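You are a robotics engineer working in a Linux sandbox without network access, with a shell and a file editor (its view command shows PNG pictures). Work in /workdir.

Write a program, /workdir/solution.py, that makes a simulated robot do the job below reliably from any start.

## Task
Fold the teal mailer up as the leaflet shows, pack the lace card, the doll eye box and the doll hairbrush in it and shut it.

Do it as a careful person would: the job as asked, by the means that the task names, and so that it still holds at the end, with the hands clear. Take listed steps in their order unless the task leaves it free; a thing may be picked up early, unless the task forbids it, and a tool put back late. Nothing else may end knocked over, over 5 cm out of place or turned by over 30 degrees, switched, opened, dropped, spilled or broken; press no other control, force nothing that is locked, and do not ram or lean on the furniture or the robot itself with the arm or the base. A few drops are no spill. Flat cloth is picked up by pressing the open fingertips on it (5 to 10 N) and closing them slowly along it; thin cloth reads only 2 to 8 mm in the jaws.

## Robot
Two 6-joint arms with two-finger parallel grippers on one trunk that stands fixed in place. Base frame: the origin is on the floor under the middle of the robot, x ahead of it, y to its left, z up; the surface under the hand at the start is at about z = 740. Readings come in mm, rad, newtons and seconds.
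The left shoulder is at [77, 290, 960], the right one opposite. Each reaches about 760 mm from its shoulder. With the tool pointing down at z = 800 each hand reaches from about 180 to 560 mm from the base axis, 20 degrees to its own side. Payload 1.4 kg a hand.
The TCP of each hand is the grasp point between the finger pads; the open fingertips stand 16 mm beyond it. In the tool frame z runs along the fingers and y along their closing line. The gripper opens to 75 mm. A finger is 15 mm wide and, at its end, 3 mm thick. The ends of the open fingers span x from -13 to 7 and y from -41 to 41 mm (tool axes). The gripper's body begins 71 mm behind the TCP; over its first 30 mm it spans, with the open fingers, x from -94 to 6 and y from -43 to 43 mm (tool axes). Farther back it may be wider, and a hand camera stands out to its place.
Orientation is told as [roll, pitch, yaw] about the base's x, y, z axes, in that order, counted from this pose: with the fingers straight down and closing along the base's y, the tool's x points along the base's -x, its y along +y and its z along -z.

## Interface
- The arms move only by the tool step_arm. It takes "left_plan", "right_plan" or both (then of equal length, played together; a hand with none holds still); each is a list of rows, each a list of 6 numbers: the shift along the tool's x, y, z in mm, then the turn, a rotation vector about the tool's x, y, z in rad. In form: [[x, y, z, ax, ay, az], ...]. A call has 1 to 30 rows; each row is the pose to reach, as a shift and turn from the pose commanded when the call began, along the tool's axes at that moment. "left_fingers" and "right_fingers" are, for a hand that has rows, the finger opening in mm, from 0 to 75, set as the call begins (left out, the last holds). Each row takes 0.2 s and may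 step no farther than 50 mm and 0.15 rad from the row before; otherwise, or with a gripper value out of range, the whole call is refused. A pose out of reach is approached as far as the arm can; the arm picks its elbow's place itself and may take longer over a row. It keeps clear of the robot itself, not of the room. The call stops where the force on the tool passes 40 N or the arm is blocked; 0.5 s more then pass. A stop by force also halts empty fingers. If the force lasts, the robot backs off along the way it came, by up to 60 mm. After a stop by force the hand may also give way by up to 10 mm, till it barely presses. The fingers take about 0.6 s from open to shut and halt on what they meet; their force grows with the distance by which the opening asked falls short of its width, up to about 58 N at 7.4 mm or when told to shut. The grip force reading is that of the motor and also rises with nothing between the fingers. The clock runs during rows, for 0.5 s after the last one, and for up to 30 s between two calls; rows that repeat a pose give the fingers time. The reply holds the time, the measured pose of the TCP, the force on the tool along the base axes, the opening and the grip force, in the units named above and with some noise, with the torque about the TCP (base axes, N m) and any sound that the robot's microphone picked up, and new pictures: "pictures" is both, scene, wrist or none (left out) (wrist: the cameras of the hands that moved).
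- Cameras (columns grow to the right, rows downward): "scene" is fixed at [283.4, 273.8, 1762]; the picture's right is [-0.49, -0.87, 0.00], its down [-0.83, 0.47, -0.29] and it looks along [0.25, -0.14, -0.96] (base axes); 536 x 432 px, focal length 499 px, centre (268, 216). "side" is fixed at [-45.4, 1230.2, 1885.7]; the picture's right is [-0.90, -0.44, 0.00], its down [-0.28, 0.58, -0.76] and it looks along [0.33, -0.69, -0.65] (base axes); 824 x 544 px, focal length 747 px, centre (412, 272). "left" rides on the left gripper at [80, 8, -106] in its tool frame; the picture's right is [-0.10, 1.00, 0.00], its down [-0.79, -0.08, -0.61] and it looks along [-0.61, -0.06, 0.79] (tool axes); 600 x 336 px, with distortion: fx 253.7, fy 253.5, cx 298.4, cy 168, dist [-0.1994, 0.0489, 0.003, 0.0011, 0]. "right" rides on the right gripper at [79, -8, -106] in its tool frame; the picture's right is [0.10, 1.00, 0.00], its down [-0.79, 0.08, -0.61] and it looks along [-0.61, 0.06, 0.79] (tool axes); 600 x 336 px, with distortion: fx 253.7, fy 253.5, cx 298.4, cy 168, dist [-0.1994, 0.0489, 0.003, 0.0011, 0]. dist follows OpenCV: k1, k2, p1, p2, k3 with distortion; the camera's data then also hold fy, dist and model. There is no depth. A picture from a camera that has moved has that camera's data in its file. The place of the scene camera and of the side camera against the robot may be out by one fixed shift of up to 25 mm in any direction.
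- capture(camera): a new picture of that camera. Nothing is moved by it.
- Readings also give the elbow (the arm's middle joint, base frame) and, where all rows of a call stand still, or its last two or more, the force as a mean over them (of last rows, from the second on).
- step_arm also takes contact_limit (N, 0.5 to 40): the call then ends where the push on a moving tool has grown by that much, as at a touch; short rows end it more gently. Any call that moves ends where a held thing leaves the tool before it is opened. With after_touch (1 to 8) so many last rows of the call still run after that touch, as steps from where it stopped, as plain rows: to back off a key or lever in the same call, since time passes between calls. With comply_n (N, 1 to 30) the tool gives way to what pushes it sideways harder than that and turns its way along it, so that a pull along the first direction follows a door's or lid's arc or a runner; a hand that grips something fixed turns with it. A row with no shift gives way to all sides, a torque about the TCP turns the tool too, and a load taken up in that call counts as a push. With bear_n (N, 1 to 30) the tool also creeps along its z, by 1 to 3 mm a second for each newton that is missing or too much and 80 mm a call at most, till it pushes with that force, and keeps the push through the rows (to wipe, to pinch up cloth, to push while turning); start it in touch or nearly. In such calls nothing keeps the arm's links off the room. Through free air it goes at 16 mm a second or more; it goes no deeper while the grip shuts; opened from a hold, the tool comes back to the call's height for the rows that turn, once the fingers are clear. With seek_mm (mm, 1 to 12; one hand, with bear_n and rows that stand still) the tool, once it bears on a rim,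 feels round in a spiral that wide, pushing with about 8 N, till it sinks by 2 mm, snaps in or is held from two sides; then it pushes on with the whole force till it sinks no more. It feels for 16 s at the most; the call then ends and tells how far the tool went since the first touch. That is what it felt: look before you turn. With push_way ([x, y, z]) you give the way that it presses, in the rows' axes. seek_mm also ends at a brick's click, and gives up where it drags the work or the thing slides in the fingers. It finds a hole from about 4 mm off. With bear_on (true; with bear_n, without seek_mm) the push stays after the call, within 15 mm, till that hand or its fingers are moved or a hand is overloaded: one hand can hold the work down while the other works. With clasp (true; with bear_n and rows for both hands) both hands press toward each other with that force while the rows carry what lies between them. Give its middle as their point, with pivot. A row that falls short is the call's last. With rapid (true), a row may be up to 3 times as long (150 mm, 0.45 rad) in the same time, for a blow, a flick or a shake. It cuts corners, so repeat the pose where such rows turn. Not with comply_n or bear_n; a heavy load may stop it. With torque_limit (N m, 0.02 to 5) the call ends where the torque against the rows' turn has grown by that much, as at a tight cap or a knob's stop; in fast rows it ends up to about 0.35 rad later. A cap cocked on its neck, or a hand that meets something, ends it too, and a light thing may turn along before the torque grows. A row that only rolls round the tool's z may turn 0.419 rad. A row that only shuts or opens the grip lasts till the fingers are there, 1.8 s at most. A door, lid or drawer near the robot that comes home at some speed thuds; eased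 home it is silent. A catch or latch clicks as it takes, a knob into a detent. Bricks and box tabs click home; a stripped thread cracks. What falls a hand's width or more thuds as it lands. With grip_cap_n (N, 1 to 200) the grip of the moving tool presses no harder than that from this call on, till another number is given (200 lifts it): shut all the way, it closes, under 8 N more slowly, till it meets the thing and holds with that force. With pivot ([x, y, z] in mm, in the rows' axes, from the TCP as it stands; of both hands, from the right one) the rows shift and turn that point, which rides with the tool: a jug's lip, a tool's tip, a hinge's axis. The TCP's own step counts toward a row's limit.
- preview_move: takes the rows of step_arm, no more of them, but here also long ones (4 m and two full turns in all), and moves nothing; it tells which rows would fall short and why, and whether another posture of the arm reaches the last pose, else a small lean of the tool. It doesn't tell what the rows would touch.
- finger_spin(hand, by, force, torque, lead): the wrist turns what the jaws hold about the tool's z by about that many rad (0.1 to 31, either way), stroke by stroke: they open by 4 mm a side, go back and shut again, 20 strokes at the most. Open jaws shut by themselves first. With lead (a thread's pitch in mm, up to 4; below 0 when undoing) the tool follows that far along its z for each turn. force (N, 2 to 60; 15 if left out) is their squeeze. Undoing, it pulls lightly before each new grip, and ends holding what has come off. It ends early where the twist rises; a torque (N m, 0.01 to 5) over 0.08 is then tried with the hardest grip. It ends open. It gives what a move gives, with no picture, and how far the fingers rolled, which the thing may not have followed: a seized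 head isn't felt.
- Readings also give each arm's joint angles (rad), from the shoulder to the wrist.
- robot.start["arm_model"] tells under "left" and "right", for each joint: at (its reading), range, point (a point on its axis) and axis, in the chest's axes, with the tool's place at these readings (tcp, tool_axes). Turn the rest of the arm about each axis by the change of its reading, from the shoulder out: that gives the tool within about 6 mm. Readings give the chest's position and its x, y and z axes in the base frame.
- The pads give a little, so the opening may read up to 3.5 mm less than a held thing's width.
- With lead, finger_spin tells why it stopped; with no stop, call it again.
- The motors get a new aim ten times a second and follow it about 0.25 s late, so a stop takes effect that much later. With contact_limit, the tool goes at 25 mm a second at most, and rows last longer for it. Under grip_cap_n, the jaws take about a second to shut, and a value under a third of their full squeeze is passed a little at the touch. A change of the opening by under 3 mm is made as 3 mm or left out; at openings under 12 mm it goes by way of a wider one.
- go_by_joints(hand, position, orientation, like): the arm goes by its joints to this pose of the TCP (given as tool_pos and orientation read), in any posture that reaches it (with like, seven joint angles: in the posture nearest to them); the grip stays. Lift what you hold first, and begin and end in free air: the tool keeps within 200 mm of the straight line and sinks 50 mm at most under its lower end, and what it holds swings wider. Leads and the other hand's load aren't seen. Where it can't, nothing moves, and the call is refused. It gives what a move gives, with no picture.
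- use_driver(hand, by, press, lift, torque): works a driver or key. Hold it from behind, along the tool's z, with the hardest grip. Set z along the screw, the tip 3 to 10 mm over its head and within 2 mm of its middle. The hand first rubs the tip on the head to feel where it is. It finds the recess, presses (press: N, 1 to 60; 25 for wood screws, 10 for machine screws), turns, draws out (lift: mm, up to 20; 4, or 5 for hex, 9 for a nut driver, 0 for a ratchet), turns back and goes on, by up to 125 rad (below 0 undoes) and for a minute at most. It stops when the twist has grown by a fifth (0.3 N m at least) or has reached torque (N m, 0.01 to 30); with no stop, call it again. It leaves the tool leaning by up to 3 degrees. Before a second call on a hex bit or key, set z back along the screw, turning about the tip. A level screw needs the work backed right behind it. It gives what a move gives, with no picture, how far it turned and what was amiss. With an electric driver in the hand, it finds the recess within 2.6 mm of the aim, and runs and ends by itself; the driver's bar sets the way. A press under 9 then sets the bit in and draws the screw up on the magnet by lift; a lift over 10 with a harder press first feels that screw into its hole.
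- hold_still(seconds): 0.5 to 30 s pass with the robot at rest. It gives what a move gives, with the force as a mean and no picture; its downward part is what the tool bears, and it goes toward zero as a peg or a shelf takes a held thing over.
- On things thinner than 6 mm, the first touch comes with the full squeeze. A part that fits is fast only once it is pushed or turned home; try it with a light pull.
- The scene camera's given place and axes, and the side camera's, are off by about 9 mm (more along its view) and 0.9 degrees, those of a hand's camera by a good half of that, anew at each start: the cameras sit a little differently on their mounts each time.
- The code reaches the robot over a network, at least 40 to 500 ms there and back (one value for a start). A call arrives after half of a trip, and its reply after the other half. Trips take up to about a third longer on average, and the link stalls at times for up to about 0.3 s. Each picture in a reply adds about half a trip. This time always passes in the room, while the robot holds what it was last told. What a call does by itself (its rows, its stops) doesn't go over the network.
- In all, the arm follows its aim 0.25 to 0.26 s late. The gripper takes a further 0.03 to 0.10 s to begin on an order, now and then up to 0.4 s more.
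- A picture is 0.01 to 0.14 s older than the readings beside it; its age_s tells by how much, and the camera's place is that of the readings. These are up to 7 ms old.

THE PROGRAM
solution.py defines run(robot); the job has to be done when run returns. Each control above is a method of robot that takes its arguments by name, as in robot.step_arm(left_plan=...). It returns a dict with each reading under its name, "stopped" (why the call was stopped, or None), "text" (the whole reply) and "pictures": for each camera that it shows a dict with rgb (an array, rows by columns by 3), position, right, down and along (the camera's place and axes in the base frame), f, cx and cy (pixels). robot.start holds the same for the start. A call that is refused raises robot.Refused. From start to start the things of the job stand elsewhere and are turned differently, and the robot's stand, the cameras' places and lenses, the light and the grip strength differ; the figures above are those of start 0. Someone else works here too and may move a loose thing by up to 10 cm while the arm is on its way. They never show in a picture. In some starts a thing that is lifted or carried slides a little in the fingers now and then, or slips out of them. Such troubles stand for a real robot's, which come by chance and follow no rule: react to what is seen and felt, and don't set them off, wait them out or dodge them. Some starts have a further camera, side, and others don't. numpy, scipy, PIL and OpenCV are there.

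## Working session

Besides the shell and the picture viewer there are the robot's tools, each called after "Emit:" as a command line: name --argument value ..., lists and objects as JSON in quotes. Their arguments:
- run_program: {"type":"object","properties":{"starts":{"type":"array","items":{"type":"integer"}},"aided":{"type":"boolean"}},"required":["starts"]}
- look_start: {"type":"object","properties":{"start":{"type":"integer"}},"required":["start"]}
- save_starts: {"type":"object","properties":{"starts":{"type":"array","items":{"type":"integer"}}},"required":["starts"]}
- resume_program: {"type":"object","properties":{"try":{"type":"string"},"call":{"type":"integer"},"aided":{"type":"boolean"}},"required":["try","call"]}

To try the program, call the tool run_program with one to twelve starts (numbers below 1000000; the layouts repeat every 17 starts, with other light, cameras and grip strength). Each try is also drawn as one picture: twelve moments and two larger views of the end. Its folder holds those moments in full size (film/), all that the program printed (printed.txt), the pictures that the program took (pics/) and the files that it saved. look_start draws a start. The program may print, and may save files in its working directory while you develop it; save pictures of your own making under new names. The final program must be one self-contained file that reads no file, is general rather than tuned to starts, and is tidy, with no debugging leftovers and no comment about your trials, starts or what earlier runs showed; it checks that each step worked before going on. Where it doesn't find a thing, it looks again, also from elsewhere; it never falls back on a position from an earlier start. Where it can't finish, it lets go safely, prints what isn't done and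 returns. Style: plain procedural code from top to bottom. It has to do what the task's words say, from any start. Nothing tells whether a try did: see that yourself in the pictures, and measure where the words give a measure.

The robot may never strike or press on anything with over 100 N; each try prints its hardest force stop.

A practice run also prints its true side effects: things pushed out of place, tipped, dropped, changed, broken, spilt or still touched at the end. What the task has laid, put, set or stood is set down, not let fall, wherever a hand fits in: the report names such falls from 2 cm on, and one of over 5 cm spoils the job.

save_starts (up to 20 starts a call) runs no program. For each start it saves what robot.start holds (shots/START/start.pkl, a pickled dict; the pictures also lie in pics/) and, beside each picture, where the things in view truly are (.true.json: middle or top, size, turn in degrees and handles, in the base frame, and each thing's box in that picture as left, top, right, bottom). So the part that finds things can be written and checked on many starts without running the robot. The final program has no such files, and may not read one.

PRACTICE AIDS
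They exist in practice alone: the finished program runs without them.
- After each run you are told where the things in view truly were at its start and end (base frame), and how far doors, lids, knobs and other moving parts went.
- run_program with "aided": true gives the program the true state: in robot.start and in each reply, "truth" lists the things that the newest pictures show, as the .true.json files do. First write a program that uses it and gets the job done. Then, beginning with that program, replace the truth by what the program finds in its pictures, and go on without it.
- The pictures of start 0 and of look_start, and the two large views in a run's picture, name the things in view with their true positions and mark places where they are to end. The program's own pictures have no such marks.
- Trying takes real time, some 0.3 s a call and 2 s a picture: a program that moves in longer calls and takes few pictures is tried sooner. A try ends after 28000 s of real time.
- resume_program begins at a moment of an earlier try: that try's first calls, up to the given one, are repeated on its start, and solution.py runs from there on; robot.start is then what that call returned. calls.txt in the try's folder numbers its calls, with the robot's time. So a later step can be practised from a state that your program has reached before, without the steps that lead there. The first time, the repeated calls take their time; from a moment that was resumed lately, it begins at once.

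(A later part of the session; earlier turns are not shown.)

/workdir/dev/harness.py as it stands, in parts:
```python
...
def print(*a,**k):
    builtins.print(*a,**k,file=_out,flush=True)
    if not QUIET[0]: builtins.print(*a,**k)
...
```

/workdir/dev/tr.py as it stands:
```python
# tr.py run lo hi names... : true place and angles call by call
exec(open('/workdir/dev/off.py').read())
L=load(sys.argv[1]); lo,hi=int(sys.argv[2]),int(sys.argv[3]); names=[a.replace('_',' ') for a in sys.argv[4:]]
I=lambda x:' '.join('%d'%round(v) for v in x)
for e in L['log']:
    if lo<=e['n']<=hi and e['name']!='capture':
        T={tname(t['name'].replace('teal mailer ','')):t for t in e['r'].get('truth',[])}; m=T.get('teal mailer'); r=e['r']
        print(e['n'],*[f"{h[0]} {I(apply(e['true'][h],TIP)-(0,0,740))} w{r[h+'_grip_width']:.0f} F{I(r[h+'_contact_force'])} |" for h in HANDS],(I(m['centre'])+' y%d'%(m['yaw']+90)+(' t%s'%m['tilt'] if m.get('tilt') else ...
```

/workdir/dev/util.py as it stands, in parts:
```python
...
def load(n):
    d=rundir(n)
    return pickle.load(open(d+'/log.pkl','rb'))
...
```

```bash
cd /workdir && cat src/k_lid.py src/e_start.py dev/harness.py; grep -n "doll eye\|Backing\|ck " runs/112_start142/out.txt | sed -n 1,80p | tail -50
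```

```text
# ---------------------------------------------------------------- the lid

LID_PLACE = vec(395, 85, np.radians(-6))


def wall_grip(hand, clear=False):
    """The pose of a hand astride its own side wall, or clear above it; once the wing is folded it keeps to the front."""
    pitch, u, low, high = (44, -26, 58, 165) if S.mailer.angles[f"{hand} wing"] > 45 else (32, -4, 42, 102)
    return tip_at(slanted(pitch, 0, 180), spot(u, 94.5 * SIDES[hand], high if clear else low))


def grip_side(hand):
    travel(hand, wall_grip(hand, clear=True), 40)
    make_sure(hand)
    follow(hand, [wall_grip(hand)], step=10)
    settle(hand)
    follow(hand, [wall_grip(hand)], fingers=0, rest=6, grip_cap_n=40)
    if not 5 < S.reply[hand + "_grip_width"] < 13:
        raise Trouble(f"the {hand} fingers did not close on the side wall")


def draw_away():
    """Slides the mailer by its floor, away from the robot, which leaves no room for a hand that grips a side wall."""
    R, shift = aimed(0, 12, 90), vec(385 - S.mailer.place[0], 0, 0)
    travel("left", resting(R, spot(-10, 12, 105)), 0)
    press_down("left", R, spot(-10, 12, CARD), force=9)
    S.mailer.place = S.mailer.place + shift
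    follow("left", [resting(R, spot(-10, 12, CARD))], step=7, push=vec(4, 0, -9), rest=3)
    lift_off("left", 100)
    look()


def hold_side(hand, goal):
    """Takes hold of the hand's own side wall, slides the mailer to a place by it and presses it down."""
    if S.mailer.place[0] < 338:
        draw_away()
    grip_side(hand)
    poses = []
    for S.mailer.place in np.linspace(S.mailer.place, goal + S.aside, 6)[1:]:
        poses.append(wall_grip(hand))
    follow(hand, poses, step=8)
    settle(hand)
    follow(hand, [wall_grip(hand)], push=-5 * UP)


def leave_side(hand):
    follow(hand, [wall_grip(hand)])
    follow(hand, [wall_grip(hand)], fingers=40, rest=2, grip_cap_n=200)
    follow(hand, [wall_grip(hand, clear=True)], step=10)


def slide_box(goal):
    if np.hypot(*(S.mailer.place - goal - S.aside)[:2]) > 12 or abs(S.mailer.place[2] - goal[2]) > 0.08:
        hand = "right" if S.mailer.place[1] < 130 and S.mailer.angles["right outer"] > 80 else "left"
        hold_side(hand, goal)
        leave_side(hand)
        look()


def hold_for_lid(hand):
    """Holds the mailer by a side wall where both hands reach its lid, and checks that with the free hand's camera."""
    hold_side(hand, LID_PLACE)
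    look(hands=[other(hand)])


def tuck_grip(angle, opening=CARD, back=0.0):
    """The pose of the right hand with its outer pad on the tuck, or so far back from there; it turns along up to 75 degrees."""
    pointing = vec(-0.707, 0.707, 0)
    R = panel_at("tuck", min(angle, 75))[:3, :3] @ attitude(pointing, vec(-1, 0, 0))
    inward = panel_at("tuck", min(angle, 75))[:3, 2]
    return tip_at(R, apply(panel_at("tuck", angle), (294, -42, 0)) + inward * opening / 2 - back * R[:, 2], vec(3.5, 0, 16))


def bend_tuck():
    """Takes the tuck by its right corner and turns it forward; then one pad alone pushes it farther."""
    hold_for_lid("left")
    start = S.mailer.angles["tuck"]
    travel("right", tuck_grip(start, back=70), 36)
    follow("right", [tuck_grip(start)], step=10)
    settle("right")
    follow("right", [tuck_grip(start)], fingers=0, rest=5)
    for angle in np.linspace(start, 75, 10)[1:]:
        guide("right", [tuck_grip(angle)], np.eye(3), way(1.2, 0), (2, 1, 1))
    for angle in np.linspace(75, 120, 8)[1:]:
        opening = 0.8 * (angle - 68)
        guide("right", [tuck_grip(angle, opening)], np.eye(3), way(1.2, 0, -3.8), (1.5, 1, 2), fingers=opening)
    follow("right", [tuck_grip(angle, opening) for angle in (105, 92, 80)] + [raised(tuck_grip(72, opening), 8 * UP)], step=8)
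    follow("right", [raised(tuck_grip(72, opening, 70), 10 * UP)], step=12)
    S.mailer.angles["tuck"] = 62
    stand_by("right")
    leave_side("left")


def wing_pose(side, angle):
    """The pose and opening of a hand with its front fingertip on a wing's back and the other behind the lid."""
    s = SIDES[side]
    point = apply(panel_at(f"{side} wing", angle), (192, 135 * s, -1.7))
    pointing = leaning(bearing(-s * np.interp(angle, (45, 130), (76, 90))), 55 if side == "left" else 82)
    R = attitude(pointing, np.cross(way(-1, 0), pointing))
    backward = R[:, 1] * np.sign(R[:, 1] @ way(1, 0))
    opening = np.clip((spot(62, 0, 0) - point) @ way(1, 0) + np.interp(angle, (0, 60, 90, 130, 165), (110, 50, 25, 8, 0)), 0, 75)
    return tip_at(R, point + backward * (opening / 2 + 1.7)), opening


def fold_wing(side):
    hold_for_lid(other(side))
    name, start = f"{side} wing", S.mailer.angles[f"{side} wing"]
    travel(side, raised(wing_pose(side, start - 25)[0], way(5, 40 * SIDES[side], 10)), 75)
    follow(side, [wing_pose(side, start - 20)[0], wing_pose(side, start - 6)[0]], step=8)
    for angle in np.r_[np.arange(start, 121, 10), 128, 136, 143, 150, 156, 161, 165]:
        pose, opening = wing_pose(side, angle)
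        push = np.interp(angle, (0, 100, 140), (1.3, 2, 0))
        guide(side, [pose], panel_at(name, angle)[:3, :3], (0, 0, push), (1, 1, 2), fingers=opening)
    for angle in (150, 130, 110, 90, 70):
        pose, opening = wing_pose(side, angle)
        follow(side, [pose], step=10, fingers=opening, rest=0)
    follow(side, [raised(pose, way(0, 45 * SIDES[side], 10))], step=12)
    S.mailer.angles[name] = 88
    stand_by(side)
    leave_side(other(side))


def corner_pose(lid, tuck, gap=0.0, lever=36):
    """The right hand's pose and opening with one fingertip on the lid's back and the other on the tuck, or so far off it."""
    poses, back = panel_poses(refolded({"lid": lid, "tuck": tuck})), vec(219, -40, 0)
    across = apply(inverse(poses["lid"]) @ poses["tuck"], (253 + lever, -40, 0)) - back
    tilt, opening = turn([0, np.arctan2(across[0], across[2]), 0]), min(np.linalg.norm(across) + gap, 75)
    R = tilt @ attitude(vec(-np.interp(lid, (0, 60), (0.27, 0.53)), 1, 0), vec(0, -1, 0))
    return poses["lid"] @ tip_at(R, back + tilt @ vec(5.5, 0, opening / 2)), opening


def lead_corner(lid, tuck, down, forward, gap=0.0, lever=36):
    """One step of the right hand, pushing down along the lid and forward on it with so many N."""
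    pose, opening = corner_pose(lid, tuck, gap, lever)
    guide("right", [pose], panel_at("lid", lid)[:3, :3], (-down, 0, forward), (1.5, 1.5, 3), fingers=opening)


def tuck_in():
    """Pinches the tuck against the lid and swings both down till the tuck is behind the front wall.

    The finger behind the lid leans on it first, and the hand turns about that, so that the lid cannot give way to the other finger.
    Meanwhile the left hand bears on a side wall's top.
    """
    if S.mailer.angles["lid"] < 8:
        slide_box(LID_PLACE)
    lid, tuck = S.mailer.angles["lid"], S.mailer.angles["tuck"]
    press_down("left", aimed(-90, 30, 180), spot(-15, 93.5, WALL + 4))
    first, opening = corner_pose(lid - 9, tuck, 14)
    travel("right", raised(first, way(0, -25, 30)), opening)
    follow("right", [first, corner_pose(lid - 2, tuck, 14)[0]], step=8)
    leaning_lid, pinched_lid = min(lid + 9, 51), min(lid + 22, 51)
    lead_corner((lid + leaning_lid) / 2, tuck, 0, 0.8, 14)
    lead_corner(leaning_lid, tuck, 0, 1.6, 7)
    for lid, tuck, down in np.linspace((leaning_lid, tuck, 1), (pinched_lid, 114, 3), 9):
        lead_corner(lid, tuck, down, 1.8)
    for lid in np.linspace(pinched_lid, 67, 7)[1:]:
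        lead_corner(lid, 114, 3, 2.2)
    for lid, tuck, lever, down in ((70, 106, 32, 2), (73, 90, 27, 0.5), (77, 68, 22, 0), (81, 38, 18, 0)):
        lead_corner(lid, tuck, down, 3, lever=lever)
    last = corner_pose(62, 38, lever=18)[0]
    follow("right", [last, raised(last, way(0, -25, 30))], step=8)
    S.mailer.angles.update(lid=74, tuck=100)
    lift_off("left")


def press_lid():
    def pose_at(lid, height=0):
        return resting(slanted(8, -24, 90), apply(panel_at("lid", lid), (236, 10, 0)) + height * UP)

    start = S.mailer.angles["lid"]
    travel("left", pose_at(start, 30), 0)
    make_sure("left")
    follow("left", [pose_at(start, 6)], step=8)
    guide("left", [pose_at(lid) for lid in np.linspace(start, 90, 5)], np.eye(3), -2 * UP, (1, 1, 3))
    bear("left", -7 * UP)
    S.mailer.angles.update(lid=90, tuck=88)
    lift_off("left", 50)


def shut_lid():
    """Tucks the lid in unless it is so already, and presses it home once the pictures show that."""
    def tucked():
        return S.mailer.angles["lid"] > 60 and S.mailer.angles["tuck"] > 85

    if not tucked():
        tuck_in()
        look(["lid"])
    if tucked():
        press_lid()


# ---------------------------------------------------------------- getting ready

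PARKED = {hand: frame(turn([0, 0, 0.5 * s]) @ turn([0, -0.25, 0]) @ DOWN, [230, 430 * s, 1020]) for hand, s in SIDES.items()}


def begin(robot):
    S.robot, S.reply, S.stand, S.clicks, S.caution, S.aside = robot, robot.start, np.zeros(6), 0, 0, np.zeros(3)
    S.arms = {hand: make_arm(robot.start, hand) for hand in HANDS}
    S.fixed_cameras, S.obstacles, S.things, S.packed, S.dropped, S.working = {}, [], {}, [], set(), "right"
    S.mailer = make_mailer(400, 150, 0)
    for hand in HANDS:
        S.arms[hand].goal = read_pose(robot.start, hand)


def park(hand):
    here = true_pose(hand)
    jump(hand, frame(here[:3, :3], [*here[:2, 3], max(here[2, 3], 1000)]))
    travel(hand, PARKED[hand], 75)


def find_blank(scene):
    """Finds the flat blank roughly: in the scene camera's view, or else with the left hand's."""
    for lookout in (None, (370, 330, 90, 0), (370, 180, 90, 0)):
        for view in views_from("left", [lookout]) if lookout else [scene]:
            place, fit = search_mailer(view, np.radians(np.arange(-60, 61, 3)))
            if fit > 0.6:
                S.mailer.place = place
                return
    raise Trouble("the blank was not found")


def viewpoints(hand, count):
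    """Varied poses of a hand from which its camera sees much of the blank, in a short order."""
    arm, room, random, chosen = S.arms[hand], surroundings(hand), np.random.default_rng(len(S.sightings)), []
    middle = spot(40, 0, 0)
    middle = middle + unit(arm.points[0] - middle) * (1, 1, 0) * np.clip(np.hypot(*(arm.points[0] - middle)[:2]) - 510, 0, 130)
    for _ in range(300 * count):
        place = middle + random.uniform((-130, -200, 70), (60, 200, 190))
        heading = np.arctan2(*(place - arm.points[0])[1::-1])
        R = turn([0, 0, heading + random.uniform(-1.6, 1.6)]) @ turn([*random.uniform(-0.6, 0.6, 2), 0]) @ DOWN
        pose = frame(R, place)
        eye, sight = apply(pose, [80, 0, -106]), R @ vec(-0.4, 0, 0.9)
        if sight[2] > -0.65 or np.linalg.norm(eye + sight * (TABLE - eye[2]) / sight[2] - middle) > 110 or place[0] > 560:
            continue
        q, miss = motor_angles(hand, pose, arm.q)
        if miss < 0.5 and min((q - arm.usable[:, 0]).min(), (arm.usable[:, 1] - q).min()) > 0.15 and room(q, 75) > 35:
            chosen.append((q[5], pose))
        if len(chosen) == count:
            break
    return [pose for _, pose in sorted(chosen, key=lambda c: c[0])]


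def learn_arm(hand):
    """Looks at the flat blank from many poses and calibrates the arm by it."""
    for count in (12, 6, 6):
        for number, pose in enumerate(viewpoints(hand, count)):
            if has_room(hand, pose):
                travel(hand, pose, 75 * (number % 2))
                call("hold_still", seconds=0.5)
                known = sum(s.hand == hand for s in S.sightings)
                if add_sighting(take_view(hand), wide=known < 4) and known in (0, 1, 3):
                    calibrate()
        if calibrate()[hand] >= 10:
            return travel(hand, PARKED[hand], 75)
    raise Trouble(f"the {hand} hand's pictures of the blank do not agree")


def learn_robot():
    """Calibrates both arms and the scene camera on the flat blank, which has to lie still meanwhile."""
    S.sightings, S.stand = [], np.zeros(6)
    for hand in HANDS:
        S.arms[hand].errors = ARM_GUESS.copy()
        park(hand)
    before = take_view("scene")
    find_blank(before)
    for hand in HANDS:
        learn_arm(hand)
    cameras = [locate_camera(view, S.mailer, FIXED_SPREAD, (30, 20, 12, 6, 3, 3))[0] for view in (before, take_view("scene"))]
    corners = apply(on_table(*S.mailer.place), np.pad(PANELS["floor"].outline, ((0, 0), (0, 1))))
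    if abs(project(before.picture, cameras[0], corners) - project(before.picture, cameras[1], corners)).max() > 2:
        raise Trouble("the blank has been moved")
    S.fixed_cameras["scene"] = cameras[1]


def survey_table():
    """Finds the other work on the table, which is to be kept clear of, and the things."""
    views = [take_view("scene")] + views_from("right", LOOKOUTS[:3])
    S.station, fit = locate_station(views)
    if fit < 0.3:
        raise Trouble("the other work on the table was not made out")
    S.obstacles = [(vec(low) + (*S.station, TABLE), vec(high) + (*S.station, TABLE), skin) for low, high, skin in FURNITURE]
    find_things(LOOKS, views)


def get_ready():
    for step in (learn_robot, survey_table):
        for tries_left in (2, 1, 0):
            try:
                step()
                break
            except Trouble as trouble:
                if not tries_left:
                    raise
                back_off(trouble)


# ---- development harness (not part of the final program)
import pickle, os, time, json, copy, traceback
np.set_printoptions(precision=1, suppress=True, linewidth=200)
import builtins; QUIET=[True]; _out=open('out.txt','w')
def print(*a,**k):
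    builtins.print(*a,**k,file=_out,flush=True)
    if not QUIET[0]: builtins.print(*a,**k)
LOG=[]; NCALL=[0]; TRUTH={}; VIEWS=[]; DEBUG=set(); STOP=[None]
I=lambda x:' '.join(f'{v:.0f}' for v in x)
def tname(k): return k.replace(' wall top',' top').replace(' wall','').replace('lid wing','wing').replace('tuck flap','tuck')
short=lambda k:''.join(w[0].upper() for w in k.split()[:-1])+k.split()[-1]
_call=call
def call(name,**a):
    r=_call(name,**a); NCALL[0]+=1
    for t in r.get('truth',[]): TRUTH[tname(t['name'].replace('teal mailer ',''))]=dict(t,n=NCALL[0])
    if r.get('stopped') and 'left the tool' not in r['stopped']: print('STOPPED',NCALL[0],r['stopped'])
    for l in r['text'].split('\n'):
        if 'out of reach' in l: print('  REACH',NCALL[0],l[:6],l[55:160])
        if any(w in l.lower() for w in('sound','click','thud','heard')): print('  SOUND',NCALL[0],l)
    LOG.append(dict(n=NCALL[0],name=name,r={k:v for k,v in r.items() if k!='pictures'},true={h:true_pose(h) for h in HANDS},q={h:S.arms[h].q.copy() for h in HANDS},aim={h:S.arms[h].aim.copy() for h in HANDS},goal={h:getattr(S.arms[h],'goal',None) for h in HANDS}))
    return r
_take=take_view
def take_view(name):
    v=_take(name); v.n=NCALL[0]; v.truth={k:t for k,t in TRUTH.items() if t['n']==NCALL[0]}
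    w=copy.copy(v); del w.teal,w.bright,w.tint,w.free; w.mailer=copy.deepcopy(S.mailer); w.hands={h:true_pose(h) for h in HANDS}; w.qs={h:S.arms[h].q.copy() for h in HANDS}; w.openings={h:S.reply[h+'_grip_width'] for h in HANDS}; VIEWS.append(w); return v
def checkpoint():
    call('hold_still',seconds=0.5)
    pickle.dump({k:v for k,v in vars(S).items() if k!='robot'},open(f'ck_{NCALL[0]}.pkl','wb')); return NCALL[0]
def restore(robot):
    import glob
    for f in sorted(glob.glob('/workdir/runs/*/ck_[0-9]*.pkl'),reverse=True):
        if os.path.basename(f)!='ck_%d.pkl'%RESUME[1] or os.path.basename(os.path.dirname(f))!=RESUME[0]: continue
        vars(S).update(pickle.load(open(f,'rb'))); S.robot=robot; NCALL[0]=RESUME[1]
        for a in S.arms.values(): a.lost=getattr(a,'lost',True)
        S.dropped=getattr(S,'dropped',set()); S.caution=getattr(S,'caution',0); S.working=getattr(S,'working','right'); S.aside=getattr(S,'aside',np.zeros(3))
        if abs(robot.start['time_s']-S.reply['time_s'])>.3: print('TIME MISMATCH',robot.start['time_s'],S.reply['time_s'])
        return
    raise SystemExit('no checkpoint')
def dump(): pickle.dump(dict(log=LOG,views=VIEWS,S={k:v for k,v in vars(S).items() if k!='robot'}),open('log.pkl','wb'))
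def note(label,cams=('scene',),only=None):
    n0=NCALL[0]; [take_view(c) for c in cams]
    m=TRUTH.get('teal mailer',{}); A={k:t['now'] for k,t in TRUTH.items() if 'now' in t and t['n']>n0 and k in FOLDS}
    print(f"  {label} [{NCALL[0]}] {I(m.get('centre',[]))} y{m.get('yaw',0)+90:.0f} t{m.get('tilt')}",' '.join(f"{short(k)}={a:.0f}" for k,a in sorted(A.items()) if abs(a)>1.5 and (not only or any(o in k for o in only))))
def here(h): return apply(inverse(on_table(*S.mailer.place)),fingertip(h))
def rep(h,s,c=('side',),only=None): note(f'{s} push {I(S.arms[h].push)}|tip {I(here(h))}|lag {I(apply(S.arms[h].goal,TIP)-fingertip(h))}|w{S.reply[h+"_grip_width"]:.0f}',c,only)
SHARE=[]; _read=read_mailer
def read_mailer(*a,**k): r=_read(*a,**k); SHARE.append(r); return r
_look=look; LAST={}; LAGS={}
def look(changed=(),hands=HANDS):
    n0=NCALL[0]; SHARE.clear(); who=traceback.extract_stack(limit=2)[0].name
    try: views=_look(changed,hands)
    finally:
        m=TRUTH.get('teal mailer'); A=S.mailer.angles; p=S.mailer.place
        T={k:t['now'] for k,t in TRUTH.items() if 'now' in t and t['n']>n0 and k in FOLDS}
        off=f" off {I(p[:2]-m['centre'][:2])} {np.degrees(p[2])-90-m['yaw']:.0f}"+(f" TILT{m['tilt']}" if m.get('tilt') else '') if m and m['n']>n0 else ''
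        show=[k for k in FOLDS if k in changed or abs(A[k]-T.get(k,A[k]))>5 or abs(A[k]-LAST.get(k,0))>6]; LAST.update(A)
        print(f"{who[:9]} t{S.reply['time_s']:.0f} ({I(p[:2])} {np.degrees(p[2]):.0f}){off} s"+','.join('%.0f'%(100*s) for s in SHARE),' '.join(f"{short(k)}={A[k]:.0f}"+(f"/{T[k]:.0f}" if k in T else '') for k in show),*[f'{k[:6]}~{v:.0f}' for k,v in LAGS.items()],end=' '); LAGS.clear()
    print('ck',checkpoint() if len(hands)==2 else '-')
    if STOP[0] and STOP[0](): raise SystemExit
    return views
_sure=make_sure
def make_sure(hand):
    view=take_view(hand); f,e=rim_counts([view],[view.camera],S.mailer,PANELS,6)
    if f.sum()<.75*e.sum(): print('  sure',NCALL[0],f.sum(),e.sum())
    if f.sum()<0.45*e.sum()-10: raise Trouble("the mailer is not where it was")
_locate=locate_thing; FITS=[]
def locate_thing(view,name,middle,reach):
    f,p=_locate(view,name,middle,reach); t=TRUTH.get(name); FITS.append(f"{name[-4:]}:{view.name[0]}{100*f:.0f}"+(f"({I(p[:2]-t['centre'][:2])} {wrap(np.degrees(p[2])-t['yaw'],360 if 'brush' in name else 180):.0f})" if t else '')); return f,p
def flush(label):
    print(' ',label,*FITS); FITS.clear()
_find=find_things
def find_things(*a,**k):
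    try: _find(*a,**k)
    finally: flush('find')
_pick=pick_up
def pick_up(name,grasp):
    try: _pick(name,grasp)
    finally: flush(f"pick[{NCALL[0]}] c{grasp.cost:.1f} p{grasp.pitch} t{grasp.turn} w{S.reply['right_grip_width']:.0f}")
_back=back_off
def back_off(trouble):
    print('  at',NCALL[0],[f.name for f in traceback.extract_tb(trouble.__traceback__)][1:],end=' '); _back(trouble)
_ready=get_ready
def get_ready():
    _ready(); print('ready',len(S.sightings),'station',I(S.station),'ck',checkpoint())
_run=run; RESUME=None
def run(robot):
    t=time.time()
    try:
        if RESUME: restore(robot); main()
        else: _run(robot)
    except SystemExit: pass
    except Trouble as e: print('TROUBLE',e)
    except Exception: print(traceback.format_exc()); builtins.print('CRASH')
    finally: dump(); QUIET[0]=False; print('real',round(time.time()-t),'cpu',round(time.process_time()),'sim',S.reply['time_s'])
def main(): do_job()
_guide=guide; WATCH=dict(every=0,cams=('scene',),only=None,n=0)
def guide(hand,poses,axes,pushes,most,step=8,fingers=None,slack=24):
    c=len(poses)
    for pose,R,push in zip(poses,np.broadcast_to(axes,(c,3,3)),np.broadcast_to(pushes,(c,3))):
        try: _guide(hand,[pose],R,push,most,step,fingers,slack); WATCH['n']+=1
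        finally: who=[f.name for f in traceback.extract_stack() if f.name not in('sweep','guide','lead_side')][-1]; LAGS[who]=max(LAGS.get(who,0),np.linalg.norm(apply(pose,TIP)-fingertip(hand)))
        if WATCH['every'] and (WATCH['n']-1)%WATCH['every']==0: rep(hand,hand[0],WATCH['cams'],WATCH['only'])
def end_of(side,label,cams=('scene','side')):
    n0=NCALL[0]
    for c in cams:
        take_view(c)
        if all(TRUTH.get(f'{side} {k}',{}).get('n',0)>n0 for k in('outer','top','inner')): break
    A={k:TRUTH[k]['now'] for k in FOLDS if k in TRUTH and TRUTH[k]['n']>n0 and 'now' in TRUTH[k]}; g=lambda k:A.get(f'{side} {k}',np.nan)
    o,t,i=np.radians([g('outer'),g('top'),g('inner')]); v=73*np.cos(o)+7*np.cos(o+t)+70.2*np.cos(o+t+i); z=73*np.sin(o)+7*np.sin(o+t)+70.2*np.sin(o+t+i)
    print(f"  {label} [{NCALL[0]}] o{g('outer'):.0f} t{g('top'):.0f} i{g('inner'):.0f} end {v+7:.1f} {z-2.8:.1f} | tip {I(here(side))} w{S.reply[side+'_grip_width']:.1f} g{S.reply[side+'_grip_force']:.0f} F{I(S.reply[side+'_contact_force'])} clicks {S.clicks}")
_job=do_job
def do_job():
    _job(); n0=NCALL[0]
    for c in ('scene','left','right')+(('side',) if 'side' in S.robot.start.get('pictures',{}) or RESUME else ()):
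        try: take_view(c)
        except Trouble: pass
    g=lambda k:(f"{TRUTH[k]['now']:.0f}"+('' if TRUTH[k]['n']>n0 else '?')) if k in TRUTH and 'now' in TRUTH[k] else '-'
    print('END',*[f'{short(k)}={g(k)}' for k in FOLDS])
_pack0=pack
def pack(name):
    if name not in S.packed: _pack0(name)
4:clear_way t202 (349 172 -10) off -7 -1 -0 s100  ck 137
7:clear_way t238 (348 172 -10) off -8 -1 -0 s100  ck 157
9:slide_bla t272 (360 116 -1) off -7 -1 0 s100  ck 175
10:fold t301 (361 116 -1) off -7 -1 0 s100 front=16/16 ck 196
11:fold t335 (361 116 -1) off -7 -1 0 s100 Linner=21/22 ck 217
12:fold t367 (359 114 -1) off -7 -1 0 s99 Lwing=27/26 ck 238
13:fold t440 (354 107 -5) off -7 -2 -0 s97 back=43/42 lift_b~6 ck 276
14:slide_bla t473 (363 116 1) off -8 -1 -0 s96  ck 294
15:fold t540 (353 117 3) off -8 -1 0 s92 back=81 LBear=0/-8 RBear=-0/-8 bend_b~11 ck 334
16:slide_bla t580 (357 111 1) off -8 -1 -0 s92 LBear=0/-8 RBear=-0/-8 ck 354
17:fold t614 (358 111 1) off -7 -1 -0 s93 LBear=-0/-8 RBear=-0/-8 Rinner=16/16 ck 375
18:clear_way t632 (357 111 1) off -7 -1 -0 s94 LBear=-0/-8 RBear=-1/-8 ck 385
20:clear_way t652 (357 111 1) off -7 -1 -0 s94 LBear=-0/-8 RBear=-1/-8 ck 395
22:clear_way t672 (357 111 1) off -7 -1 -0 s94 LBear=-1/-8 RBear=-1/-8 ck 405
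24:slide_bla t715 (391 115 0) off -7 -1 0 s95 LBear=-1/-8 RBear=-1/-8 ck 425
25:fold t769 (394 115 -0) off -7 -1 -0 s95 front=77/76 LBear=-1/-8 RBear=-2/-8 raise_~5 fold_f~3 ck 461
26:fold t825 (394 115 -0) off -7 -1 -0 s96 front=71/70 LBear=-1/-8 RFear=82/84 RBear=-2/-8 fold_e~8 ck 490
27:fold t878 (394 115 -0) off -7 0 -0 s97 back=66/67 LBear=-2/-8 RBear=84/85 fold_e~5 ck 519
28:fold t930 (394 115 -0) off -7 -0 -0 s97 LFear=85/87 LBear=-2/-8 fold_e~9 ck 546
29:fold t982 (394 115 -0) off -7 -0 -0 s98 LBear=84/85 fold_e~5 ck 574
30:fold_side t987 (394 114 -0) off -7 -1 -0 s98 LFear=85/87 LBear=84/85 RFear=82/84 RBear=84/85 ck 581
32:fold t1135 (397 116 -1) off -7 -1 -0 s98 front=90/88 back=86/87 LBear=83/90 Lwing=22/21 Louter=90/90 Ltop=94/90 Linner=90/90 raise_~5 pull_w~7 latch_~6 releas~25 ck 684
33:fold_side t1143 (397 115 -1) off -7 -2 -0 s98 LBear=83/90 RFear=83/84 RBear=83/85 ck 691
35:fold t1259 (399 115 -2) off -7 -1 0 s98 Ltop=95/88 RBear=84/90 Router=91/90 Rtop=90/90 Rinner=90/89 raise_~5 latch_~7 ck 767
36:slide_box t1294 (387 74 -1) off -7 -1 -1 s97 Ltop=95/88 ck 792
38:pack t1337 (387 75 -1) off -8 -1 0 s97 Ltop=95/88 ck 815
41:pack t1390 (388 80 -2) off -6 1 -0 s96 LFear=84/90 LBear=83/90 Ltop=96/88 RBear=84/90 ck 842
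43:  at 850 ['put_in', 'travel', 'send'] Backing off: stopped in row 8 (right hand): the held thing left the tool; the commanded pose is now the measured one
44:pack t1429 (387 79 -2) off -7 -0 -0 s97 LBear=83/90 Ltop=96/88 ck 861
47:  at 874 ['put_aside', 'pick_up', 'pick_up'] Backing off: the fingers did not close on the doll eye box
48:pack t1478 (387 79 -2) off -7 -0 -0 s97 LBear=82/90 Ltop=96/88 RBear=84/90 ck 884
51:  at 899 ['put_aside', 'pick_up', 'pick_up'] Backing off: the fingers did not close on the doll eye box
52:pack t1529 (387 79 -2) off -7 -0 -0 s98 LBear=83/90 Ltop=96/88 RBear=84/90 ck 909
55:  at 925 ['put_aside', 'pick_up', 'pick_up'] Backing off: the fingers did not close on the doll eye box
56:pack t1582 (387 78 -2) off -7 -1 -0 s98 LBear=83/90 Ltop=96/88 RBear=84/90 ck 935
59:  at 952 ['put_aside', 'pick_up', 'pick_up'] Backing off: the fingers did not close on the doll eye box
60:pack t1634 (387 79 -2) off -7 -0 -0 s97 LBear=83/90 Ltop=97/88 ck 962
63:pack t1695 (387 78 -2) off -7 -1 -0 s97 Ltop=97/88 ck 991
66:pack t1765 (385 76 0) off -7 -1 0 s98 Ltop=97/88 ck 1021
68:pack t1821 (385 76 0) off -7 -1 0 s98 Ltop=97/88 ck 1046
69:hold_for_ t1845 (395 83 -6) off -5 -3 0 TILT1 s96  ck -
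70:fold t1907 (393 82 -6) off -7 -1 0 s98 Lwing=94/94 Ltop=97/88 fold_w~6 ck 1103
71:hold_for_ t1931 (395 82 -6) off -8 0 -0 s93 LBear=84/90 Ltop=97/87 ck -
72:fold t1988 (397 82 -6) off -7 -1 0 s98 Ltop=97/86 Rwing=93/92 fold_w~5 ck 1162
73:hold_for_ t2013 (393 87 -6) off -7 1 0 s98 Ltop=97/86 Linner=89/94 ck -
74:fold t2068 (393 86 -6) off -7 -1 -0 s98 tuck=46/46 Ltop=98/85 Linner=89/94 bend_t~17 ck 1218
75:hold_for_ t2092 (393 86 -6) off -7 0 0 s97 Ltop=98/85 Linner=89/95 ck -
76:fold t2144 (392 85 -6) off -6 -1 -0 s99 tuck=63/63 Ltop=98/84 Linner=89/95 Rtop=92/87 bend_t~5 ck 1273
77:shut_lid t2203 (389 85 -7) off -7 -1 -0 s99 lid=80/80 tuck=99/99 Ltop=98/84 Linner=88/95 Rtop=92/87 lead_c~7 ck 1311
78:fold t2222 (389 85 -7) off -7 -1 -0 s99 lid=85 Ltop=98/84 Linner=88/95 Rtop=93/87 press_~4 ck 1328
```

```bash
cd /workdir && sed -n 40,66p runs/112_start142/out.txt; python3 dev/tr.py 112.142 840 995 doll_eye_box | head -30; cat dev/show.py | head -30
```

```text
  pick[823] c0.0 p29 t0 w44 card:r69(-5 0 0)
pack t1390 (388 80 -2) off -6 1 -0 s96 LFear=84/90 LBear=83/90 Ltop=96/88 RBear=84/90 ck 842
  pick[849] c0.0 p29 t0 w40  box:r77(-8 -1 -2)
  at 850 ['put_in', 'travel', 'send'] Backing off: stopped in row 8 (right hand): the held thing left the tool; the commanded pose is now the measured one
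pack t1429 (387 79 -2) off -7 -0 -0 s97 LBear=83/90 Ltop=96/88 ck 861
  find  box:r11(-361 42 78)  box:s47(-160 -305 63)  box:r76(0 2 4)
  pick[874] c2.0 p29 t270 w41  box:r77(9 17 6)  box:r77(3 8 -88)  box:r79(6 7 -86)
  at 874 ['put_aside', 'pick_up', 'pick_up'] Backing off: the fingers did not close on the doll eye box
pack t1478 (387 79 -2) off -7 -0 -0 s97 LBear=82/90 Ltop=96/88 RBear=84/90 ck 884
  find  box:r10(-360 17 77)  box:s46(-160 -308 68)  box:r75(1 1 3)
  pick[899] c2.0 p29 t270 w41  box:r81(8 9 89)  box:r78(6 6 -89)
  at 899 ['put_aside', 'pick_up', 'pick_up'] Backing off: the fingers did not close on the doll eye box
pack t1529 (387 79 -2) off -7 -0 -0 s98 LBear=83/90 Ltop=96/88 RBear=84/90 ck 909
  find  box:r11(-360 22 75)  box:s47(-160 -304 60)  box:r76(0 2 3)
  pick[925] c2.0 p29 t270 w40  box:r78(9 18 7)  box:r78(2 10 -87)  box:r80(6 9 89)
  at 925 ['put_aside', 'pick_up', 'pick_up'] Backing off: the fingers did not close on the doll eye box
pack t1582 (387 78 -2) off -7 -1 -0 s98 LBear=83/90 Ltop=96/88 RBear=84/90 ck 935
  find  box:r11(-359 21 75)  box:s47(-158 -309 60)  box:r74(0 2 3)
  pick[952] c2.0 p29 t270 w40  box:r78(8 17 7)  box:r78(3 9 -87)  box:r77(10 15 5)  box:r78(3 10 89)  box:r80(7 9 -87)
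  at 952 ['put_aside', 'pick_up', 'pick_up'] Backing off: the fingers did not close on the doll eye box
pack t1634 (387 79 -2) off -7 -0 -0 s97 LBear=83/90 Ltop=97/88 ck 962
  find  box:r10(-359 21 75)  box:s46(-159 -309 60)  box:r75(0 2 3)
  pick[974] c1.5 p36 t-15 w39  box:r46(-57 -19 -11)  box:r65(-10 1 -1)  box:r78(-9 2 1)
pack t1695 (387 78 -2) off -7 -1 -0 s97 Ltop=97/88 ck 991
  find  box:r10(-165 27 72)  box:s47(35 -303 57)  box:r74(-4 -1 0)
  pick[1005] c0.0 p29 t0 w40  box:r75(-6 -2 0)
pack t1765 (385 76 0) off -7 -1 0 s98 Ltop=97/88 ck 1021
842 l 234 432 263 w0 F-2 -1 -2 | r 348 -85 231 w0 F-1 1 -2 | 394 79 741 y-2 doll eye box=638 -108 748 
843 l 234 432 263 w0 F-1 -1 -2 | r 619 -109 50 w74 F0 1 2 | 394 79 741 y-2 doll eye box=638 -108 748 
845 l 233 433 265 w0 F2 0 1 | r 619 -109 49 w74 F-1 1 2 | 394 79 741 y-2 doll eye box=638 -108 748 
846 l 233 433 265 w0 F2 0 2 | r 628 -110 27 w66 F-7 -2 1 | 394 79 741 y-2 doll eye box=638 -108 748 
847 l 233 433 265 w0 F2 2 2 | r 630 -110 2 w66 F-8 -3 2 | 394 79 741 y-2 doll eye box=638 -108 748 
848 l 233 433 265 w0 F2 1 2 | r 631 -109 2 w40 F-1 0 0 | 394 79 741 y-2 doll eye box=638 -110 748 
849 l 233 433 264 w0 F2 1 0 | r 620 -113 44 w40 F2 1 -2 | 394 79 741 y-2 doll eye box=628 -114 789 
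850 l 233 432 264 w0 F0 1 0 | r 562 -133 173 w16 F-4 -2 -1 | 394 79 741 y-2 doll eye box=568 -114 756 
851 l 233 433 265 w0 F0 1 0 | r 562 -133 173 w36 F-1 0 0 | 394 79 741 y-2 doll eye box=568 -114 756 
852 l 233 433 265 w0 F0 -1 0 | r 529 -142 262 w36 F-1 0 -2 | 394 79 741 y-2 doll eye box=568 -114 756 
853 l 347 241 229 w0 F-3 1 -1 | r 530 -142 263 w36 F0 0 -2 | 394 79 741 y-2 doll eye box=568 -114 756 
854 l 347 241 229 w0 F0 1 1 | r 530 -142 263 w36 F0 -1 -2 | 394 79 741 y-2 doll eye box=568 -114 756 
855 l 347 242 229 w0 F0 0 0 | r 347 -82 230 w0 F3 1 1 | 394 79 741 y-2 doll eye box=568 -114 756 
856 l 347 242 229 w0 F1 0 0 | r 348 -83 230 w0 F-2 -1 -1 | 394 79 741 y-2 doll eye box=568 -114 756 
857 l 347 242 229 w0 F0 0 -1 | r 347 -82 230 w0 F-1 -1 -2 | 394 79 741 y-2 doll eye box=568 -114 756 
861 l 347 242 229 w0 F0 0 0 | r 348 -82 230 w0 F-1 -1 -1 | 394 79 741 y-2 doll eye box=568 -114 756 
862 l 348 242 229 w0 F1 0 0 | r 359 -131 223 w0 F1 0 2 | 394 79 741 y-2 doll eye box=568 -114 756 
863 l 348 242 229 w0 F1 0 0 | r 419 -170 208 w0 F0 0 1 | 394 79 741 y-2 doll eye box=568 -114 756 
864 l 348 242 229 w0 F0 0 0 | r 419 -170 208 w0 F0 1 1 | 394 79 741 y-2 doll eye box=568 -114 756 
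866 l 348 242 229 w0 F-1 0 1 | r 559 -115 48 w75 F2 1 1 | 394 79 741 y-2 doll eye box=568 -114 756 
868 l 348 242 229 w0 F1 0 0 | r 569 -99 49 w75 F-7 -2 0 | 394 79 741 y-2 doll eye box=568 -114 756 
870 l 348 242 229 w0 F0 0 1 | r 563 -108 48 w75 F6 3 -1 | 394 79 741 y-2 doll eye box=568 -114 756 
872 l 348 242 229 w0 F1 -1 1 | r 571 -106 27 w75 F-6 -1 1 | 394 79 741 y-2 doll eye box=568 -114 756 
873 l 348 241 229 w0 F1 0 0 | r 573 -108 2 w75 F-7 -2 3 | 394 79 741 y-2 doll eye box=568 -114 756 
874 l 348 242 229 w0 F0 0 0 | r 574 -106 2 w41 F0 0 2 | 394 79 741 y-2 doll eye box=567 -113 756 
875 l 348 241 229 w0 F0 0 0 | r 574 -106 3 w61 F-1 -1 0 | 394 79 741 y-2 doll eye box=567 -113 756 
876 l 348 241 229 w0 F0 -1 0 | r 543 -122 89 w61 F4 2 0 | 394 79 741 y-2 doll eye box=567 -113 756 
877 l 347 239 230 w0 F4 1 1 | r 543 -123 89 w61 F4 2 0 | 394 79 741 y-2 doll eye box=567 -113 756 
878 l 347 239 230 w0 F4 0 1 | r 403 -23 487 w61 F3 1 6 | 394 79 741 y-2 doll eye box=567 -113 756 
879 l 347 239 230 w0 F3 0 1 | r 346 -82 229 w0 F0 0 1 | 394 79 741 y-2 doll eye box=567 -113 756 
import sys; sys.path.insert(0,'/workdir/dev')
from util import *
if __name__=='__main__':
    # show.py run cols scale crop(x0,y0,x1,y1|-) n | lo-hi[:cam] ...
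    V=load(sys.argv[1])['views']; cols=int(sys.argv[2]); sc=float(sys.argv[3]); crop=sys.argv[4]; ims=[]
    for a in sys.argv[5:]:
        r=a.split(':'); lo,hi=map(int,(r[0].split('-')*2)[:2])
        for v in V:
            if lo<=v.n<=hi and (len(r)<2 or v.name in r[1]):
                im=v.picture['rgb']
                if v.name in('left','right'): im=im[::-1,::-1]
                if crop!='-': x0,y0,x1,y1=map(int,crop.split(',')); im=im[y0:y1,x0:x1]
                im=cv2.resize(im,None,fx=sc,fy=sc,interpolation=cv2.INTER_CUBIC if sc>1 else cv2.INTER_AREA); im=(255*(im/255)**.8).astype(np.uint8)
                cv2.putText(im,f'{v.n} {v.name}',(3,14),0,.5,(255,255,0),1); ims.append(im)
    wr('a',grid(ims,cols))Exception ignored on flushing sys.stdout:
BrokenPipeError: [Errno 32] Broken pipe
```

```bash
cd /workdir && python3 dev/show.py 112.142 3 0.8 - 844:right 865:right 867:right 869:right 871:right 965-1000:right; cat src/d_vision3.py; python3 - <<'E'
import sys; sys.path.insert(0,'dev')
from util import *
L=load('112.142')['log']
for l in L:
    if l['n'] in (842,850,874,899,925,952,974,991):
        print(l['n'],[t for t in l['r'].get('truth',[]) if 'eye' in t['name']])
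E
```

```text
# ---------------------------------------------------------------- finding the things and the furniture

def oblong(first, last, half):
    return vec([(first, -half), (last, -half), (last, half), (first, half)])


def oval(middle, long, short):
    angles = np.linspace(0, 2 * np.pi, 16, endpoint=False)
    return np.c_[middle + long * np.cos(angles), short * np.sin(angles)]


# Each thing's parts: outline, bottom, top, and the colours of top and sides relative to the table's.
TAN, WHITE, PURPLE, BROWN = vec(1.25, 1, 0.68), vec(1.3, 1.3, 1.27), vec(0.38, 0.3, 0.52), vec(0.6, 0.46, 0.32)
LOOKS = {"lace card": [(oblong(-38, 38, 20), 6, 8, TAN, 0.7 * TAN), (oblong(-28, 28, 21.5), 0, 14, WHITE, 0.75 * WHITE),
                       (oblong(-6.5, 6.5, 22), 0, 16, PURPLE, PURPLE)],
         "doll eye box": [(oblong(-26, 26, 20), 0, 16, vec(1.4, 1.38, 1.3), 0.8 * PURPLE), (oval(0, 18, 9), 16, 16, 0.9 * WHITE, WHITE)],
         "doll hairbrush": [(oblong(-47, 0, 6.5), 0, 12, TAN, 0.75 * TAN), (oval(22, 25, 17), 0, 8, TAN, 0.75 * TAN),
                            (oval(22, 18, 11), 8, 14, BROWN, BROWN)]}
UNDERSIDES = {"lace card": LOOKS["lace card"], "doll eye box": [(oblong(-26, 26, 20), 0, 16, 1.25 * PURPLE, 0.8 * PURPLE)],
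              "doll hairbrush": LOOKS["doll hairbrush"][:2]}
SIZES = {"lace card": (76, 44), "doll eye box": (52, 40), "doll hairbrush": (94, 34)}
THING_MIDDLE, SURE = TABLE + 8, 0.55


def contrast(ratios):
    """Colours relative to the table's, as logarithms in which hue counts for more than brightness."""
    logs = np.log(ratios)
    level = logs.mean(-1, keepdims=True)
    return np.clip(level, -0.7, 0.3) + 2.5 * (logs - level)


def contrast_map(view, corner, size, pitch):
    """The contrast to the table on the plane through the things' middles; 0 where that is hidden, teal or furniture."""
    rgb, clear = [from_above(view, image, corner, size, THING_MIDDLE, pitch)
                  for image in (view.picture["rgb"] + np.float32(4), view.free * (view.tint < 0.22))]
    x, y = np.meshgrid(*[corner[i] + np.arange(0, size[i], pitch) - S.station[i] for i in (0, 1)], indexing="ij")
    clear = (clear > 0.9) & (x > TABLE_EDGE + 3) & (x < 285) & ((y > np.where(x > 185, 68, 30)) | ((abs(x - 85) < 90) & (abs(y + 145) < 105)))
    if clear.sum() < 50:
        return 0 * rgb
    rough = contrast(np.maximum(rgb, 4) / np.median(rgb[clear], axis=0))
    bare = (clear & (abs(rough).max(2) < 0.2)).astype(np.float32)[..., None]
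    table, weight = [cv2.blur(image, (int(90 / pitch),) * 2) for image in (rough * bare, bare)]
    return ((rough - table / (weight[..., None] + 0.05)) * clear[..., None]).astype(np.float32)


def thing_picture(parts, yaw, parallax, pitch, blur):
    """How a thing should look in a contrast map, and the patch of the map by which that is judged."""
    half = int((58 + 9 * abs(parallax).max()) / pitch)
    image = np.zeros((2 * half + 1, 2 * half + 1, 3), np.float32)
    for z in range(0, 17, 2):
        for outline, bottom, top, top_colour, side_colour in parts:
            if bottom <= z <= top:
                cells = (outline @ turn([0, 0, yaw])[:2, :2].T + (z - 8) * parallax) / pitch + half
                colour = contrast(top_colour if z == top else side_colour).tolist()
                cv2.fillPoly(image, [np.round(16 * cells[:, ::-1]).astype(np.int32)], colour, shift=4)
    patch = cv2.dilate(image.any(2).astype(np.float32), cv2.getStructuringElement(cv2.MORPH_ELLIPSE, (1 + 2 * int(7 / pitch),) * 2))
    return cv2.GaussianBlur(image, (0, 0), blur / pitch), patch


def match_thing(view, name, middle, reach, yaws, pitch, taken):
    """How well (up to 1) a thing fits a view near a point, but not at taken ones, and at which place (x, y, yaw)."""
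    sight = vec(*middle[:2], THING_MIDDLE) - view.camera[:3, 3]
    parallax, blur = np.clip(sight[:2] / -sight[2], -3, 3), np.linalg.norm(sight) / view.picture["f"]
    corner = vec(middle[:2]) - reach - 62 - 9 * abs(parallax).max()
    seen = contrast_map(view, corner, 2 * (middle[:2] - corner), pitch)
    for place in taken:
        cv2.circle(seen, ((place[:2] - corner)[::-1] / pitch).astype(int).tolist(), int(38 / pitch), (0, 0, 0), -1)
    best = -1, None
    for yaw, parts in product(yaws, [LOOKS[name]] + [UNDERSIDES[name]] * (name in S.dropped)):
        image, patch = thing_picture(parts, yaw, parallax, pitch, blur)
        energy = cv2.matchTemplate((seen ** 2).sum(2), patch, cv2.TM_CCORR) + (image ** 2).sum()
        _, fit, _, (column, row) = cv2.minMaxLoc(2 * cv2.matchTemplate(seen, image, cv2.TM_CCORR) / energy)
        if fit > best[0]:
            best = fit, vec(*(corner + pitch * (vec(row, column) + len(image) // 2)), yaw)
    return best


def best_match(view, name, middle, reach, taken=()):
    yaws = np.radians(np.arange(0, 360 if name == "doll hairbrush" else 180, 15))
    place = match_thing(view, name, middle, reach, yaws, 2.5, taken)[1]
    return match_thing(view, name, place, 8, place[2] + np.radians(np.arange(-12, 13, 2)), 1.0, taken)


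def locate_thing(view, name, middle, reach):
    """The best fit of a thing, and its place, where none of the other things fits better."""
    taken = []
    for _ in LOOKS:
        fit, place = best_match(view, name, middle, reach, taken)
        if fit < SURE or all(best_match(view, rival, place, 8, taken)[0] < fit for rival in LOOKS if rival != name):
            return fit, place
        taken.append(place)
    return 0, place


# The table's front edge and the other work (boxes with a rounded skin), counted from the middle of the nearer row of red hair strips.
TABLE_EDGE = -225
FURNITURE = [((-174, -38, 0), (174, 33, 27), 0), ((-80, -142, 87), (-80, -142, 87), 73), ((-205, -190, 0), (-20, -95, 70), 0),
             ((178, -360, 0), (330, 70, 130), 0), ((212, -360, 0), (330, 70, 280), 0), ((272, 232, 0), (400, 663, 280), 0),
             ((-174, -326, 0), (174, -250, 27), 0)]


def locate_station(views):
    """The middle of the row of red strips that has no other to its left, and how well it was seen."""
    corner, size, pitch, red, seen = vec(100, -700), (750, 1000), 3.0, 0, 0.01
    for view in views:
        rgb = view.picture["rgb"].astype(np.float32)
        red += from_above(view, (rgb[..., 0] > 1.7 * rgb[..., 1] + 5) * view.free, corner, size, TABLE + 18, pitch)
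        seen += from_above(view, view.free, corner, size, TABLE + 18, pitch)
    row = np.zeros((141, 121), np.float32)
    for x in np.arange(-140, 141, 56):
        for y, weight in ((0, 1), (288, -1)):
            cv2.ellipse(row, (12 + round(y / pitch), 70 + round(x / pitch)), (8, 5), 0, 0, 360, weight, -1)
    _, fit, _, (column, line) = cv2.minMaxLoc(cv2.matchTemplate(red / seen, cv2.GaussianBlur(row, (0, 0), 2), cv2.TM_CCORR))
    return corner + pitch * vec(line + 70, column + 12), fit / (row > 0).sum()


842 [{'name': 'doll eye box', 'centre': [638.0, -108.0, 748.0], 'size': [52.0, 40.0, 16.0], 'yaw': 19.0, 'tilt': 0, 'foot_top_z': [740.0, 756.0]}]
850 [{'name': 'doll eye box', 'centre': [568.0, -114.0, 756.0], 'size': [52.0, 40.0, 16.0], 'yaw': 24.0, 'tilt': 19, 'foot_top_z': [740.0, 772.0]}]
874 [{'name': 'doll eye box', 'centre': [567.0, -113.0, 756.0], 'size': [52.0, 40.0, 16.0], 'yaw': 25.0, 'tilt': 18, 'foot_top_z': [740.0, 772.0]}]
899 [{'name': 'doll eye box', 'centre': [567.0, -113.0, 756.0], 'size': [52.0, 40.0, 16.0], 'yaw': 27.0, 'tilt': 19, 'foot_top_z': [740.0, 772.0]}]
925 [{'name': 'doll eye box', 'centre': [566.0, -112.0, 756.0], 'size': [52.0, 40.0, 16.0], 'yaw': 27.0, 'tilt': 18, 'foot_top_z': [740.0, 772.0]}]
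952 [{'name': 'doll eye box', 'centre': [566.0, -112.0, 756.0], 'size': [52.0, 40.0, 16.0], 'yaw': 27.0, 'tilt': 18, 'foot_top_z': [740.0, 772.0]}]
974 [{'name': 'doll eye box', 'centre': [652.0, -111.0, 789.0], 'size': [52.0, 40.0, 16.0], 'yaw': 15.0, 'tilt': 0, 'foot_top_z': [781.0, 797.0]}]
991 [{'name': 'doll eye box', 'centre': [372.0, -118.0, 748.0], 'size': [52.0, 40.0, 16.0], 'yaw': 30.0, 'tilt': 0, 'foot_top_z': [740.0, 756.0]}]
```

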